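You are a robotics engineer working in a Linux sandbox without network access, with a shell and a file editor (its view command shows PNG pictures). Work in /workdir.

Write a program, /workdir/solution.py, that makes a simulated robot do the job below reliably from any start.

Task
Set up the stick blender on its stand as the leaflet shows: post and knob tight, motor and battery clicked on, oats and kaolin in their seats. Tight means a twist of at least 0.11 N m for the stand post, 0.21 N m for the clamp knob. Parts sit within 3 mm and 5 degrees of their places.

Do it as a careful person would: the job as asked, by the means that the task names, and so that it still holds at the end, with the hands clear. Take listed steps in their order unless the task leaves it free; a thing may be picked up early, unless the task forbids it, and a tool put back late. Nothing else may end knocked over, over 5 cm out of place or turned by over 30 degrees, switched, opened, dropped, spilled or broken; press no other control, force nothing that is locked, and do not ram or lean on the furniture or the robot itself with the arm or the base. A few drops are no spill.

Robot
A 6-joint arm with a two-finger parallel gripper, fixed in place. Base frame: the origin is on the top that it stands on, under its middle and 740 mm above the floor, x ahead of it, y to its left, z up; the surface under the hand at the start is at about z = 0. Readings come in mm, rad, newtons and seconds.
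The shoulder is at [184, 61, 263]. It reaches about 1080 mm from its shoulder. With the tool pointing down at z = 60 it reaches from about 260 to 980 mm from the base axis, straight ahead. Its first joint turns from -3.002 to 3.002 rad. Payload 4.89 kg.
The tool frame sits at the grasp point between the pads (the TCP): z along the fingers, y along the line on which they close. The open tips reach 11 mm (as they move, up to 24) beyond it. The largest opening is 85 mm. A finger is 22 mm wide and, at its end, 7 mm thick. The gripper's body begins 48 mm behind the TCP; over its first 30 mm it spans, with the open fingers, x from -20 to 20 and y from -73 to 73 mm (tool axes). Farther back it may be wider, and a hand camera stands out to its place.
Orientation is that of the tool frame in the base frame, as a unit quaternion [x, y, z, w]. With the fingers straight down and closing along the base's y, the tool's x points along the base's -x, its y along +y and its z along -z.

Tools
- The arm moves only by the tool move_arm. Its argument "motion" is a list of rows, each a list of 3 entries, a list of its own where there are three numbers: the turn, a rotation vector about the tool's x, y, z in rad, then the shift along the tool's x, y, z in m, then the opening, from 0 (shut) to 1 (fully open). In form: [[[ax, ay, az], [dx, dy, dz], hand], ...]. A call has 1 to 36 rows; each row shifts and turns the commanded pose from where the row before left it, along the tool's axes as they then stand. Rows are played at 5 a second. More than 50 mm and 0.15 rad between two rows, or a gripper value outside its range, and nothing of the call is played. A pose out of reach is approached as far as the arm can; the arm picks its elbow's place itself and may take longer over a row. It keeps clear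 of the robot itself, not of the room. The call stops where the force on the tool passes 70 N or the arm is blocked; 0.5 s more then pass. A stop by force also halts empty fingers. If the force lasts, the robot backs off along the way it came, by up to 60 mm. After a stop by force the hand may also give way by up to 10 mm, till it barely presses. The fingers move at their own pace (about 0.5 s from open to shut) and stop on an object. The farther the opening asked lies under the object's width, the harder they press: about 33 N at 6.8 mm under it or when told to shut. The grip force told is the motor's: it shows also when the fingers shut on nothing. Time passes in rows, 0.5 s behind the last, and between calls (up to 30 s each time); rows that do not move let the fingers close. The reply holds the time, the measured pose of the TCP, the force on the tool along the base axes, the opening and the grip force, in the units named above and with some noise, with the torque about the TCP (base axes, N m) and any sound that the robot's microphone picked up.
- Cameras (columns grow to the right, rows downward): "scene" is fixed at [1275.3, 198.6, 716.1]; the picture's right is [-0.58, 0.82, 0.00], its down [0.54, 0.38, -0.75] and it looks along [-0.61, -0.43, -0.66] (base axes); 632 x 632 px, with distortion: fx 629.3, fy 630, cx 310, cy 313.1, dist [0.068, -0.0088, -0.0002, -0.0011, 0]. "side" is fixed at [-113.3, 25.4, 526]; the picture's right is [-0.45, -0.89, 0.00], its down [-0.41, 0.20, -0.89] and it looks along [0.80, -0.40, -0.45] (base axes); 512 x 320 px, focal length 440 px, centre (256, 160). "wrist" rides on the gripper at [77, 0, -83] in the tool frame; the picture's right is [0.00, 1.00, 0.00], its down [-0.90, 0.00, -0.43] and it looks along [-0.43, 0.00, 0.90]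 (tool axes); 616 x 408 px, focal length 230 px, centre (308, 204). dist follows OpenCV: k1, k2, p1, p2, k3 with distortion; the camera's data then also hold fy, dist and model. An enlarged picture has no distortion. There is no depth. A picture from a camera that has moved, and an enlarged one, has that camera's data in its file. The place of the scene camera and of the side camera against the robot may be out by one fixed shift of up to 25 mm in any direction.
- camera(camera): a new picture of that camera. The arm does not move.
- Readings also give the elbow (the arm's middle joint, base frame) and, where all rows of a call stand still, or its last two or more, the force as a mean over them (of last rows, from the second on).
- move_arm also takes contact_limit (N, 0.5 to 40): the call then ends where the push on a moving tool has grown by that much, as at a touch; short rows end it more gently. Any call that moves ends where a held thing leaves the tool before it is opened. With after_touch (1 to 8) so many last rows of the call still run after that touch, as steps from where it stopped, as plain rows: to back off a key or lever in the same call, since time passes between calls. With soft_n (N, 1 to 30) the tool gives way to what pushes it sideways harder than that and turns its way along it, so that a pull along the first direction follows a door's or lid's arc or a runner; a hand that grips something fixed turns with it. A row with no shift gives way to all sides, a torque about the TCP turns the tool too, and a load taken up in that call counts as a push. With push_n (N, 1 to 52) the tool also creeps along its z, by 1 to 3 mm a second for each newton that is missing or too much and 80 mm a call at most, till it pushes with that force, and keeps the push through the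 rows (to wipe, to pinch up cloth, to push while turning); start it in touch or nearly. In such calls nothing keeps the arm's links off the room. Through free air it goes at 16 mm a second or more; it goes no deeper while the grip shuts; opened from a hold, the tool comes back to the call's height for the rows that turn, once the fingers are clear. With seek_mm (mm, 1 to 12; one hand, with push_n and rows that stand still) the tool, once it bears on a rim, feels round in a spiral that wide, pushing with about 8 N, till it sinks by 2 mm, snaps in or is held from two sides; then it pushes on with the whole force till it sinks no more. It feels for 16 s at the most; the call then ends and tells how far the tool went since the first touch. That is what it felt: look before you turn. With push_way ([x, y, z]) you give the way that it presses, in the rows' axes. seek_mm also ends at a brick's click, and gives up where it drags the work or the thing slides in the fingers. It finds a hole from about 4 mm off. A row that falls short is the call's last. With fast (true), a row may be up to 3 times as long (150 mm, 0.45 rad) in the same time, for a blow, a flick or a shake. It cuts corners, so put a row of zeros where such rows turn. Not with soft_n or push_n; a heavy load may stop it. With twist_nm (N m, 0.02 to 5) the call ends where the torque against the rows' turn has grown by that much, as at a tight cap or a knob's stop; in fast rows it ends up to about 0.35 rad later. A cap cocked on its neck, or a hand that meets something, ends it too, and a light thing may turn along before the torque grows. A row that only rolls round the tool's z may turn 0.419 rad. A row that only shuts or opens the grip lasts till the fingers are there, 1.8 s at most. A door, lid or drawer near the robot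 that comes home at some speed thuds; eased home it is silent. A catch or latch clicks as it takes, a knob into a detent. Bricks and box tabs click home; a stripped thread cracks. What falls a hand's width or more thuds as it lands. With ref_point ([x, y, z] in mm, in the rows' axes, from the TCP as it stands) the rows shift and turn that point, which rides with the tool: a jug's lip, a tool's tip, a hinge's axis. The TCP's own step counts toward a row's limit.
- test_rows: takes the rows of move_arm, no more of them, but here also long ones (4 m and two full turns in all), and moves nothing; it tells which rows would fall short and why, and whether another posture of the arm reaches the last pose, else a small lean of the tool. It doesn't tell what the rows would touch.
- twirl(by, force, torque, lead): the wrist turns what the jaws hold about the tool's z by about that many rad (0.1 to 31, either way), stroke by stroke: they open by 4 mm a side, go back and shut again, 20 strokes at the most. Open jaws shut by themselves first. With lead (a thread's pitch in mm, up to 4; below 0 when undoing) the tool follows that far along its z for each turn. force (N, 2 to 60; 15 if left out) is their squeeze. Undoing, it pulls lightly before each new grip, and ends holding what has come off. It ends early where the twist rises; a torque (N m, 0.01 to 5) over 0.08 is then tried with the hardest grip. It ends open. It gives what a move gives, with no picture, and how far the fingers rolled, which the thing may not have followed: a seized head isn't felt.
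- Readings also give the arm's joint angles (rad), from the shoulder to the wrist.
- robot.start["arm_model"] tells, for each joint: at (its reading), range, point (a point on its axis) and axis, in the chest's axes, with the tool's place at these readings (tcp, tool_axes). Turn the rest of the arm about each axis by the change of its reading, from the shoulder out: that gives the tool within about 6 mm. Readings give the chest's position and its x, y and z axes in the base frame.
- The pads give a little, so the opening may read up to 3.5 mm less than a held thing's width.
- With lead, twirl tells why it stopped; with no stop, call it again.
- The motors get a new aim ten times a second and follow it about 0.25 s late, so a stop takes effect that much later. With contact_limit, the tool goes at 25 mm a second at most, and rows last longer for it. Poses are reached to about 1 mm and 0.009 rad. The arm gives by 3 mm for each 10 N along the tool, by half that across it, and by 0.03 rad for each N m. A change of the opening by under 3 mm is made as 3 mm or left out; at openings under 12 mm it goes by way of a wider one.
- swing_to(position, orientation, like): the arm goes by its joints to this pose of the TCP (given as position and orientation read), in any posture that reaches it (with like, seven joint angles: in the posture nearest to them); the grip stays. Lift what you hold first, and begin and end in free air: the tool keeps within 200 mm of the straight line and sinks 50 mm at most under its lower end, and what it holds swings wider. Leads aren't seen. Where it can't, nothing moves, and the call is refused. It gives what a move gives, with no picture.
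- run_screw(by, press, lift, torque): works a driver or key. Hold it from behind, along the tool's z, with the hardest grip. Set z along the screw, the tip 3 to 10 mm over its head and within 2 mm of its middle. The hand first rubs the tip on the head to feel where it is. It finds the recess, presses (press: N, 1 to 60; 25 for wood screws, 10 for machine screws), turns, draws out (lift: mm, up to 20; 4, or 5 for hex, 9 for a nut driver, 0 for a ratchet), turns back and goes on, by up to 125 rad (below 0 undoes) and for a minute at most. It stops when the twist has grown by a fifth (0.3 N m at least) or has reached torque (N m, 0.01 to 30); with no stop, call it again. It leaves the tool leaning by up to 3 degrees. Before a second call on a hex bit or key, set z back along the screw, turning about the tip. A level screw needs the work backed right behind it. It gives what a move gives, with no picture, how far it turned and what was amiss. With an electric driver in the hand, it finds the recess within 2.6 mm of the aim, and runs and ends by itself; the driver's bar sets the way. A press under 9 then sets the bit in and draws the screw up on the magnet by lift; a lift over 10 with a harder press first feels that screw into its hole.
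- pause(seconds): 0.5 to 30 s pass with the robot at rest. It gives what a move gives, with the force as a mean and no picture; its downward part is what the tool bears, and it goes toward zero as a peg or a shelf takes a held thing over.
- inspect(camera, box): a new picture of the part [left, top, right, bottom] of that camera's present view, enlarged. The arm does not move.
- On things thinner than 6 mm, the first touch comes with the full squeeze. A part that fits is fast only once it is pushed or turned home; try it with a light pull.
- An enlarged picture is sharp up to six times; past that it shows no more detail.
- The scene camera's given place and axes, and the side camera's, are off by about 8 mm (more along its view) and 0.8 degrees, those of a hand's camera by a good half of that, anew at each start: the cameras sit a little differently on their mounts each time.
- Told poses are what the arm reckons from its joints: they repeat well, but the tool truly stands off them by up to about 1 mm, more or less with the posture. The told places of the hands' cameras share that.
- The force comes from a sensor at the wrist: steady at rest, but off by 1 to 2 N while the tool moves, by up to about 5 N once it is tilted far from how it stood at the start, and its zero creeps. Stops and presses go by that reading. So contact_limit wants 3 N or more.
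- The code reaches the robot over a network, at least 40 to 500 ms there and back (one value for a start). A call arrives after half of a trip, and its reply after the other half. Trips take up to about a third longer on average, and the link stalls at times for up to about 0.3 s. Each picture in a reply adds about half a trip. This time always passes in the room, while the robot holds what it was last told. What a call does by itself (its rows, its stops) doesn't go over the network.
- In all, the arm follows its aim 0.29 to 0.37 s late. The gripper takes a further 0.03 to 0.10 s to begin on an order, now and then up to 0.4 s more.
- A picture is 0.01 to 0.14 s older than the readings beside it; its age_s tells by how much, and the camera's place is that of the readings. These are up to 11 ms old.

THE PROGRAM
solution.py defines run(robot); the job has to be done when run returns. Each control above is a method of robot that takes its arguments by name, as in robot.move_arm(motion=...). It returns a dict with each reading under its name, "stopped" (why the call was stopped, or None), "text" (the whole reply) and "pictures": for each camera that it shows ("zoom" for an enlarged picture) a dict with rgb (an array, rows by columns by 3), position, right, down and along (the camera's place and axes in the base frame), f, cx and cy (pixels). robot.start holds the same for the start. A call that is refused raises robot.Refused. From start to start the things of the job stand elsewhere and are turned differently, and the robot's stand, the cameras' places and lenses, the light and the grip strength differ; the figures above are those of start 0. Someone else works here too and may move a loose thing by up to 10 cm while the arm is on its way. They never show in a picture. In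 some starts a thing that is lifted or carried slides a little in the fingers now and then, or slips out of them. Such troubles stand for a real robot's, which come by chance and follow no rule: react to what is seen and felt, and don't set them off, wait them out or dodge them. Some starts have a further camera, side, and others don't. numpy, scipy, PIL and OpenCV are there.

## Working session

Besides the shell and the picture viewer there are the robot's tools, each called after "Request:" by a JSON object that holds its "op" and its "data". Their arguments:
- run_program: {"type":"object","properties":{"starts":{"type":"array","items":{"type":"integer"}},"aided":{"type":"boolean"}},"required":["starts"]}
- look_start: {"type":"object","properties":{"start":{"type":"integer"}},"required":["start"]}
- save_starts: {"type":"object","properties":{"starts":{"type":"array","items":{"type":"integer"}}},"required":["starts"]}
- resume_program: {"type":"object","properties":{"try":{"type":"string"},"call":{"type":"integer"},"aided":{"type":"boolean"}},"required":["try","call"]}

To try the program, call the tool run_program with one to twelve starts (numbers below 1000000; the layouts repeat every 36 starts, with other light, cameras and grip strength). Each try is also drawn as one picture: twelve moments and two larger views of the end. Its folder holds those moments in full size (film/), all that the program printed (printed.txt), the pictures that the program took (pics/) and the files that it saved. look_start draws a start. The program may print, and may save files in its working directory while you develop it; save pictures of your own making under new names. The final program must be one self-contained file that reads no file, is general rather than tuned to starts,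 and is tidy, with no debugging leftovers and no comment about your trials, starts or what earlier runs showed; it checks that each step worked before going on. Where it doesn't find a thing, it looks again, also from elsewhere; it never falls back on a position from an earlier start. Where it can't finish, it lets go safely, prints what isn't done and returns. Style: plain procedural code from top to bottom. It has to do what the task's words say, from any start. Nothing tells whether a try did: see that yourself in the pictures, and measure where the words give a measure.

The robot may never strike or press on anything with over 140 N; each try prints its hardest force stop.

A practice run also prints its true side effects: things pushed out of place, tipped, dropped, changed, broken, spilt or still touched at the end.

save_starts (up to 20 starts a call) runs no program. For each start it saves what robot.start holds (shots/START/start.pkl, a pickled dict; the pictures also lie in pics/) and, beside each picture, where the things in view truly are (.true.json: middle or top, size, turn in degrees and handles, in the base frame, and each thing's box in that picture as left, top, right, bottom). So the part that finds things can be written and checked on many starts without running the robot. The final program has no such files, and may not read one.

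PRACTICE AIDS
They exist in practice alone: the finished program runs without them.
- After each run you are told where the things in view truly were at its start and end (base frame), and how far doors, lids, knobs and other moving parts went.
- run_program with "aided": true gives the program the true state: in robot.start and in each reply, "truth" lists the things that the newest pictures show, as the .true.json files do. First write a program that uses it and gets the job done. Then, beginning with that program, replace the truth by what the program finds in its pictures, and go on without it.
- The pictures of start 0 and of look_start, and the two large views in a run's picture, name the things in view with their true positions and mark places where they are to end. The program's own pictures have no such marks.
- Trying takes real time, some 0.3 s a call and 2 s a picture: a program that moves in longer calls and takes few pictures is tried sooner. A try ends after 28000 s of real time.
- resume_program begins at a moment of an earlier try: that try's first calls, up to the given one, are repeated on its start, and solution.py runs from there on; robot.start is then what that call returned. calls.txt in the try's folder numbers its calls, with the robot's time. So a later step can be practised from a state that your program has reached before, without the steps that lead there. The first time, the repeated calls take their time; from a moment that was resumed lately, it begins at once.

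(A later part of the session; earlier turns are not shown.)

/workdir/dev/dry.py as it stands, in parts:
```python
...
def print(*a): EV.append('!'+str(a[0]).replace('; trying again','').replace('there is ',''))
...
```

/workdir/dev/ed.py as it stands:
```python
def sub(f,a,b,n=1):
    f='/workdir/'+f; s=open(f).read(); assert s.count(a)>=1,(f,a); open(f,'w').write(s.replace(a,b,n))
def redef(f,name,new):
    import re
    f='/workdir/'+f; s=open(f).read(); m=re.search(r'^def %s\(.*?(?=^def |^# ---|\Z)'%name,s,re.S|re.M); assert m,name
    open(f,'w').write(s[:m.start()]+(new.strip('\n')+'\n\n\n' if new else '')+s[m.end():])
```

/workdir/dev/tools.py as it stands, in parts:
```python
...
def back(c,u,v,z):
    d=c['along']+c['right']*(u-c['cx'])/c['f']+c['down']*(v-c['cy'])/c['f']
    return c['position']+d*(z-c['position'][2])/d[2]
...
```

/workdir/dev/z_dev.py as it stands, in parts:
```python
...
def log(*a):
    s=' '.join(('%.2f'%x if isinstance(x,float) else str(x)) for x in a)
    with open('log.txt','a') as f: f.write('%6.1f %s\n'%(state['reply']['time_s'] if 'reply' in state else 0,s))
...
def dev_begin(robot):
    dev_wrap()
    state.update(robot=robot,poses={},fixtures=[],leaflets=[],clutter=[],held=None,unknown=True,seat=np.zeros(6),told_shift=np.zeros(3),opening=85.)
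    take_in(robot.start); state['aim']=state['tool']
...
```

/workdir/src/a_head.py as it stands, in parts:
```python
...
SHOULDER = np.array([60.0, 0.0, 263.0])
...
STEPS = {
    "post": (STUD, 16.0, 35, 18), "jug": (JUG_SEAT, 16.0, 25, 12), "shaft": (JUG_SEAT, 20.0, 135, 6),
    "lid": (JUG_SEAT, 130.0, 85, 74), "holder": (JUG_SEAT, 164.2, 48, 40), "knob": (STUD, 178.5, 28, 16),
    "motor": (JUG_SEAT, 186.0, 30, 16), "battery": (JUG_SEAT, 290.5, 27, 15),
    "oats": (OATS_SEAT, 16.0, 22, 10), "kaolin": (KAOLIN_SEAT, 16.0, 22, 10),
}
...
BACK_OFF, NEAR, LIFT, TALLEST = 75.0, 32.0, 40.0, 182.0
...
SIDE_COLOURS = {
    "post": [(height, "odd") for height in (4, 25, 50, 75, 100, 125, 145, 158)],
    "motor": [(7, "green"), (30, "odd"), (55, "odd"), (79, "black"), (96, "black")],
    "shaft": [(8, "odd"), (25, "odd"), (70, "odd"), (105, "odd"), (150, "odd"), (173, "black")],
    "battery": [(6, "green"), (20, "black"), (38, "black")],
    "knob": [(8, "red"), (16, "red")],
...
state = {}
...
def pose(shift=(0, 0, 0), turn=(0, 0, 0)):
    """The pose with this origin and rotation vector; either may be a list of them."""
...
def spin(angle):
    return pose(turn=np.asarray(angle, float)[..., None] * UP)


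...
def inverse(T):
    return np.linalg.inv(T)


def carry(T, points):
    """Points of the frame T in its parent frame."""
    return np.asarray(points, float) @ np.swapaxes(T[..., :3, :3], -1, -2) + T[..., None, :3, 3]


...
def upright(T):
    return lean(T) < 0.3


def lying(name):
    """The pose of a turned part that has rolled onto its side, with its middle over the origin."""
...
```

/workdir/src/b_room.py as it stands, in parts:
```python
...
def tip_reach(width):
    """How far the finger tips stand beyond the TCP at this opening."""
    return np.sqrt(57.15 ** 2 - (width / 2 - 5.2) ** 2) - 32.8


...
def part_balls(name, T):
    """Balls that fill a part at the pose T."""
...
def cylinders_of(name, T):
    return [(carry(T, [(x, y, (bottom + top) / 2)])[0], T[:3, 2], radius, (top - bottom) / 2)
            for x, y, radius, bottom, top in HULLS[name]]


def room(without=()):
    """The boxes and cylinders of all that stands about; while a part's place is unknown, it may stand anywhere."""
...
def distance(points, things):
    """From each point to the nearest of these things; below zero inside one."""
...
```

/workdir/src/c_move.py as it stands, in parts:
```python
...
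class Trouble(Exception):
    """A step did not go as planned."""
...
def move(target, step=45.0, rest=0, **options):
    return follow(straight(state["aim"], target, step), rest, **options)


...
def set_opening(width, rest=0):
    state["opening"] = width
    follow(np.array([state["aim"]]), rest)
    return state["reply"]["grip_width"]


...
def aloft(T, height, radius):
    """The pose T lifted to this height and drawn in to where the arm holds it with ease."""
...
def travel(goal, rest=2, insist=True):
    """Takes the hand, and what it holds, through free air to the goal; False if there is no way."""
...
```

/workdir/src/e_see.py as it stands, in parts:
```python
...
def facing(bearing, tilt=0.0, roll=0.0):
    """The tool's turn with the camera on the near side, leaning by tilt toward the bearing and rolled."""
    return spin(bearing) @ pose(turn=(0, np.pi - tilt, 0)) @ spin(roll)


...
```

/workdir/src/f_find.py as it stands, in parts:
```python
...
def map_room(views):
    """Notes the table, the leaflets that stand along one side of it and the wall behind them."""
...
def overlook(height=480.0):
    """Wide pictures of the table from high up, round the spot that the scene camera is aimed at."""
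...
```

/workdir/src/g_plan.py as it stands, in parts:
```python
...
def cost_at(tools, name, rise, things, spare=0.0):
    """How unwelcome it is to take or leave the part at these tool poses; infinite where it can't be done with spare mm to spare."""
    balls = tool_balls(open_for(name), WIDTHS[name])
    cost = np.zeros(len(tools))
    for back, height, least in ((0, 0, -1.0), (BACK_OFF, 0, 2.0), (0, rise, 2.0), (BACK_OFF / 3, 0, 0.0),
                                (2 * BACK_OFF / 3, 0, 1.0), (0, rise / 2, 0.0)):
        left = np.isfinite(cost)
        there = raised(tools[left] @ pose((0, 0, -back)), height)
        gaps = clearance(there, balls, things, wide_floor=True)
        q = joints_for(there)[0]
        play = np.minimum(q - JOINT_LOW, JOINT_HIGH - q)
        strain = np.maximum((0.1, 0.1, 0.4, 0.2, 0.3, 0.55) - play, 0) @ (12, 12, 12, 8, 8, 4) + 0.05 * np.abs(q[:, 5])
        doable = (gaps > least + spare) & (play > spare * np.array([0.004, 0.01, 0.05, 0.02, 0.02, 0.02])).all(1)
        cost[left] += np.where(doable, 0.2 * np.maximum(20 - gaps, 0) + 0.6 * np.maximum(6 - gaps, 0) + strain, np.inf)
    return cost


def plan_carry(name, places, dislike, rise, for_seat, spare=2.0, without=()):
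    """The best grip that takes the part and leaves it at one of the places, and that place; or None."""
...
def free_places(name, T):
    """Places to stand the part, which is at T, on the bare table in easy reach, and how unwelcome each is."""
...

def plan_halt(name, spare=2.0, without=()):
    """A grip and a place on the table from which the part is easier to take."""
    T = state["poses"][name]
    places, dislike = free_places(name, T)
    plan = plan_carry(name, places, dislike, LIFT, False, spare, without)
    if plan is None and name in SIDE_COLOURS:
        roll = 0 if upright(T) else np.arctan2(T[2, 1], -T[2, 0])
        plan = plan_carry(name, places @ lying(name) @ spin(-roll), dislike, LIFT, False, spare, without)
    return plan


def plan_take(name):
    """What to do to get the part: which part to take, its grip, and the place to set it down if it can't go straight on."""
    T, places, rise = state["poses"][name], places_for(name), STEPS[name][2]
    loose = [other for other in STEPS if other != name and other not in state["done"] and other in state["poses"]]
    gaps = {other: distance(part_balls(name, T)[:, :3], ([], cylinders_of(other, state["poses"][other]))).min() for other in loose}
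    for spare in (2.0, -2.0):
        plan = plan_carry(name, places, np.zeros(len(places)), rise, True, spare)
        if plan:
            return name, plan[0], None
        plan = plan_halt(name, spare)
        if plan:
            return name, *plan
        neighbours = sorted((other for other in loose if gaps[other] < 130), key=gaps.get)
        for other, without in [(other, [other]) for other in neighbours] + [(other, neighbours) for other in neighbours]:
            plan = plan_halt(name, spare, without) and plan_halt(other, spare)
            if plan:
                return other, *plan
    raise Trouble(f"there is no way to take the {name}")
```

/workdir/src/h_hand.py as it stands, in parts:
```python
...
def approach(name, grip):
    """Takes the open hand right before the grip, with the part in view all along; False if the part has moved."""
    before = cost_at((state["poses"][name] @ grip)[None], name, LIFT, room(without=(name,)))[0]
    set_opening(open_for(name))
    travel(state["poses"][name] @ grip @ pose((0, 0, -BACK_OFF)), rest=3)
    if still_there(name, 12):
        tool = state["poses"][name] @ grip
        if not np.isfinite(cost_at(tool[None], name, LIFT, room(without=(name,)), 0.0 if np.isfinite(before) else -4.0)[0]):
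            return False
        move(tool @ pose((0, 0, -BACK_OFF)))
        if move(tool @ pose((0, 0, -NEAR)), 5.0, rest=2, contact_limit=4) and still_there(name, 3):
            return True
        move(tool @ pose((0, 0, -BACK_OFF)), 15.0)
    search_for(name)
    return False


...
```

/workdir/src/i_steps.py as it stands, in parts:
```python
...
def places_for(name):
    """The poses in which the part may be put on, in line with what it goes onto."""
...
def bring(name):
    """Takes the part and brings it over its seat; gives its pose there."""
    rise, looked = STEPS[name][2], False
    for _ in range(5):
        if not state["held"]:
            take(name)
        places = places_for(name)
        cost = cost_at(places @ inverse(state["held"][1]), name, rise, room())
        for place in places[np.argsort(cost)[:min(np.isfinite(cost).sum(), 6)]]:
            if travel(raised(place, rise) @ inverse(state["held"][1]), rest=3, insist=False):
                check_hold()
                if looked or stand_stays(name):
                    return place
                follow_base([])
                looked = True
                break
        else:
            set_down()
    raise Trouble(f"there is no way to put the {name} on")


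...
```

```bash
cd /workdir; cat > /tmp/e6.py <<'E'
exec(open('/workdir/dev/ed.py').read())
redef('src/g_plan.py','plan_halt','''
def plan_seat(name, spare):
    places = places_for(name)
    return plan_carry(name, places, np.zeros(len(places)), STEPS[name][2], True, spare)


def leads_on(name, T):
    """Whether the part could be taken from the pose T to its seat, or else be stood up."""
    kept, state["poses"][name] = state["poses"][name], T
    plan = plan_seat(name, 2.0) if upright(T) else plan_carry(name, *free_places(name, T), LIFT, False)
    state["poses"][name] = kept
    return plan is not None


def plan_halt(name, spare, due=False, without=()):
    """A grip and a free place on the table for the part; if it is due, a place from which it gets on."""
    T = state["poses"][name]
    spots, dislike = free_places(name, T)
    rests = [np.eye(4)] + [lying(name) @ spin(np.arctan2(-T[2, 1], -T[2, 0])) for _ in range(name in SIDE_COLOURS)]
    for rest in rests:
        tried = np.zeros(len(spots))
        for _ in range(10):
            plan = plan_carry(name, spots @ rest, dislike + tried, LIFT, False, spare, without)
            if plan is None:
                break
            if not due or leads_on(name, plan[1]):
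                return plan
            tried += 30 * (np.abs(spots @ rest - plan[1])[:, :3, :3].max((1, 2)) < 0.3) + 3 * (np.abs(spots @ rest - plan[1])[:, :2, 3].max(1) < 1)
    return None
''')
redef('src/g_plan.py','plan_take','''
def plan_take(name):
    """What to do to get the part: which part to take, its grip, and the place to set it down if it can't go straight on."""
    balls = part_balls(name, state["poses"][name])[:, :3]
    gaps = {other: distance(balls, ([], cylinders_of(other, T))).min() for other, T in state["poses"].items()
            if other not in (name, "base", *state["done"])}
    neighbours = sorted((other for other in gaps if gaps[other] < 130), key=gaps.get)
    for spare in (2.0, -2.0, -6.0):
        plan = plan_seat(name, spare)
        if plan:
            return name, plan[0], None
        plan = plan_halt(name, spare, due=True)
        if plan:
            return name, *plan
        for other, without in [(other, [other]) for other in neighbours] + [(other, neighbours) for other in neighbours]:
            plan = plan_halt(name, spare, without=without) and plan_halt(other, spare)
            if plan:
                return other, *plan
    raise Trouble(f"there is no way to take the {name}")
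''')
sub('src/h_hand.py','0.0 if np.isfinite(before) else -4.0','0.0 if np.isfinite(before) else -8.0')
sub('src/g_plan.py','play > spare * np.array','play > max(spare, 0) * np.array')
sub('src/i_steps.py','cost = cost_at(places @ inverse(state["held"][1]), name, rise, room())','cost = cost_at(places @ inverse(state["held"][1]), name, rise, room())')
E
python3 /tmp/e6.py; grep -n "roll = 0 if\|spin(-roll)" /tmp/src_021/g_plan.py; cat > dev/e20.py <<'E'
def run(robot):
    dev_begin(robot); state['done']=[]
    move(aloft(state["tool"], 430, 560)); map_room(overlook(480)); state['unknown']=False
    T,half=state['table']; back=np.sign(T[:3,0]@(T[:3,3]-SHOULDER))*T[:3,0]; Ti,h=state['fixtures'][-1]
    face=inverse(Ti)[:3,3]-100*back; L=state['leaflets']; log('half',half,'leaflets',[l[:2,3] for l in L])
    p=(L[0][:3,3]+L[1][:3,3])/2; p=p+back*((face-p)@back-70); p[2]=330
    goal=pose(p)@facing(np.arctan2(back[1],back[0]),0.9,np.pi); set_opening(0)
    travel(goal); move(pose(110*back)@goal,2.0,contact_limit=4)
    tips=carry(state['tool'],[(x,0,tip_reach(0)) for x in(-11,11)]); print('beyond model',((tips-face)@back).max(),'half',half,state['reply']['stopped'])
    move(goal,10.)
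E
dev/build.sh z_dev.py e20.py
```

```text
102:        roll = 0 if upright(T) else np.arctan2(T[2, 1], -T[2, 0])
103:        plan = plan_carry(name, places @ lying(name) @ spin(-roll), 0.7 * spot, LIFT, False)
```

Request:
{"op": "run_program", "data": {"starts": [7,15], "aided": true}}

```text
start 7: the program ran to its end; ended at 49 s after 18 calls; force stops 0; side effects: none; picture: runs/022_start7/film.png
truly, at the start (base frame, mm): blender stand base middle [811.0, -332.0, 15.0], turned -177.0 degrees; blending jug middle [1064.0, -353.0, 60.0], turned -33.0 degrees; stand blender shaft middle [954.0, -144.0, 90.0], turned 179.0 degrees; splash lid middle [580.0, -413.0, 17.0], turned 180.0 degrees; holder arm middle [608.0, -267.0, 7.0], turned 179.0 degrees; oats dose jar middle [458.0, -491.0, 28.0], turned -107.0 degrees; kaolin dose jar middle [485.0, -224.0, 28.0], turned 17.0 degrees; stand post middle [701.0, -129.0, 13.0], turned 26.0 degrees; clamp knob middle [649.0, -637.0, 11.0], turned 79.0 degrees; blender motor middle [767.0, -156.0, 23.0], turned 34.0 degrees; battery pack middle [497.0, -141.0, 22.0], turned -57.0 degrees; letter a block middle [355.0, -183.0, 12.0], turned 180.0 degrees; letter t block middle [300.0, -183.0, 12.0], turned 180.0 degrees; letter n block middle [355.0, -248.0, 12.0], turned -90.0 degrees; letter l block middle [300.0, -248.0, 12.0], turned 0.0 degrees
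truly, at the end (base frame, mm): blender stand base middle [811.0, -332.0, 15.0], turned -177.0 degrees; blending jug middle [1064.0, -353.0, 60.0], turned -33.0 degrees; stand blender shaft middle [954.0, -144.0, 90.0], turned 179.0 degrees; splash lid middle [580.0, -413.0, 17.0], turned 180.0 degrees; holder arm middle [608.0, -267.0, 7.0], turned 179.0 degrees; oats dose jar middle [458.0, -491.0, 28.0], turned -107.0 degrees; kaolin dose jar middle [485.0, -224.0, 28.0], turned 17.0 degrees; stand post middle [701.0, -129.0, 13.0], turned 26.0 degrees; clamp knob middle [649.0, -637.0, 11.0], turned 79.0 degrees; blender motor middle [767.0, -156.0, 23.0], turned 34.0 degrees; battery pack middle [497.0, -141.0, 22.0], turned -57.0 degrees; blender stand leaflet middle [902.0, -571.0, 133.0], turned 178.0 degrees
beyond model 2.1144929376002266 half [402.   917.04] stopped in row 26: the force on the tool changed by as much as was asked; the commanded pose now lies on the row's line, as far along as the tool got

start 15: the program crashed; ended at 36 s after 14 calls; force stops 0; side effects: none; picture: runs/022_start15/film.png
truly, at the start (base frame, mm): blender stand base middle [237.0, -635.0, 15.0], turned -134.0 degrees; blending jug middle [354.0, -850.0, 60.0], turned 137.0 degrees; stand blender shaft middle [490.0, -601.0, 90.0], turned 172.0 degrees; splash lid middle [38.0, -543.0, 17.0], turned 139.0 degrees; holder arm middle [144.0, -488.0, 7.0], turned -139.0 degrees; oats dose jar middle [-119.0, -641.0, 28.0], turned 46.0 degrees; kaolin dose jar middle [211.0, -326.0, 28.0], turned -106.0 degrees; stand post middle [249.0, -438.0, 13.0], turned -143.0 degrees; clamp knob middle [406.0, -472.0, 11.0], turned 53.0 degrees;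 blender motor middle [398.0, -679.0, 23.0], turned -164.0 degrees; battery pack middle [103.0, -308.0, 22.0], turned 79.0 degrees; letter n block middle [5.0, -285.0, 12.0], turned -135.0 degrees; letter l block middle [-34.0, -246.0, 12.0], turned -45.0 degrees; letter a block middle [51.0, -239.0, 12.0], turned 135.0 degrees; lock wedge middle [-105.0, -239.0, 11.0], turned 135.0 degrees; soap stamp leaflet middle [-305.0, -355.0, 133.0], turned 135.0 degrees
truly, at the end (base frame, mm): blender stand base middle [237.0, -635.0, 15.0], turned -134.0 degrees; blending jug middle [354.0, -850.0, 60.0], turned 137.0 degrees; stand blender shaft middle [490.0, -601.0, 90.0], turned 172.0 degrees; splash lid middle [38.0, -543.0, 17.0], turned 139.0 degrees; holder arm middle [144.0, -488.0, 7.0], turned -139.0 degrees; oats dose jar middle [-119.0, -641.0, 28.0], turned 46.0 degrees; kaolin dose jar middle [211.0, -326.0, 28.0], turned -106.0 degrees; stand post middle [249.0, -438.0, 13.0], turned -143.0 degrees; clamp knob middle [406.0, -472.0, 11.0], turned 53.0 degrees; blender motor middle [398.0, -679.0, 23.0], turned -164.0 degrees; battery pack middle [103.0, -308.0, 22.0], turned 79.0 degrees; blender stand leaflet middle [82.0, -855.0, 133.0], turned 135.0 degrees; soap stamp leaflet middle [-305.0, -355.0, 133.0], turned 135.0 degrees
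Traceback (most recent call last):
  File "solution.py", line 2114, in run
    travel(goal); move(pose(110*back)@goal,2.0,contact_limit=4)
    ~~~~~~^^^^^^
  File "solution.py", line 563, in travel
    raise Trouble("the arm was stopped on its way")
<run_path>.Trouble: the arm was stopped on its way
```

```bash
cd /workdir; ls; wc -l src/*; ls runs | tail -20; tail -30 runs/022_start15/log.txt | cut -c1-260
```

```text
__pycache__
dev
pics
runs
shots
solution.py
src
start0
  210 src/a_head.py
  166 src/b_room.py
  190 src/c_move.py
  249 src/d_edges.py
  134 src/e_see.py
  396 src/f_find.py
  147 src/g_plan.py
  187 src/h_hand.py
  304 src/i_steps.py
 1983 total
017_start5
017_start6
017_start7
018_start5
019_start5
020_start5
021_start10
021_start11
021_start12
021_start13
021_start14
021_start16
021_start17
021_start40
021_start43
021_start51
021_start8
021_start9
022_start15
022_start7
   0.0 dev_begin<<module> [  -2.  -502.6  249. ] F [0.0, 0.0, 0.0] T [0.0, 0.0, 0.0] w 85.30  
   1.7 move<<module> [  -1.9 -502.6  430.2] F [-0.1, 0.3, 0.0] T [-0.05, -0.01, 0.0] w 85.30  
   9.7 travel<overlook [ 319.6 -391.7  479.7] F [0.04, -0.08, -0.69] T [-0.04, -0.11, 0.0] w 85.30  
  12.3 travel<overlook [ 221.2 -462.3  480.2] F [-0.06, 0.04, 0.02] T [0.01, 0.03, -0.02] w 85.30  
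  15.1 travel<overlook [ 200.7 -479.7  479.7] F [0.69, -0.09, -0.66] T [-0.03, 0.02, -0.07] w 85.30  
  18.0 travel<overlook [  77.7 -489.   479.6] F [-0.39, 0.25, -0.25] T [0.07, -0.06, 0.0] w 85.30  
  20.6 travel<overlook [ 147.3 -462.8  480.8] F [-0.21, 0.17, -0.28] T [-0.02, -0.08, 0.03] w 85.30  
  20.6   fit map_room leaflet share 0.56 at [ 148.24 -794.77    0.  ] moved [ 4.24 -0.44  0.  ] turn [ 0.    0.   -0.41]
  20.6   fit map_room leaflet share 0.41 at [-237.43 -290.71    0.  ] moved [-5.43  7.62  0.  ] turn [0.  0.  0.4]
  20.6 half [394.44 797.5 ] leaflets [array([ 148.24, -794.77]), array([-237.43, -290.71])]
  24.9 set_opening<<module> [ 147.3 -462.8  480.8] F [-0.18, 0.03, -0.84] T [-0.03, -0.02, -0.02] w 0.00  
  34.8 travel<<module> [-117.2 -649.2  357.8] F [0.6, 1.4, -1.2] T [-0.18, 0.09, 0.05] w 0.00  
  35.7 travel<<module> [-117.5 -648.9  357.7] F [0.4, 1.5, -0.8] T [-0.15, 0.04, 0.08] w 0.00  out of reach, approached as far as the arm can: row 1 (row 1: the arm would meet the robot's body; short by 10
```

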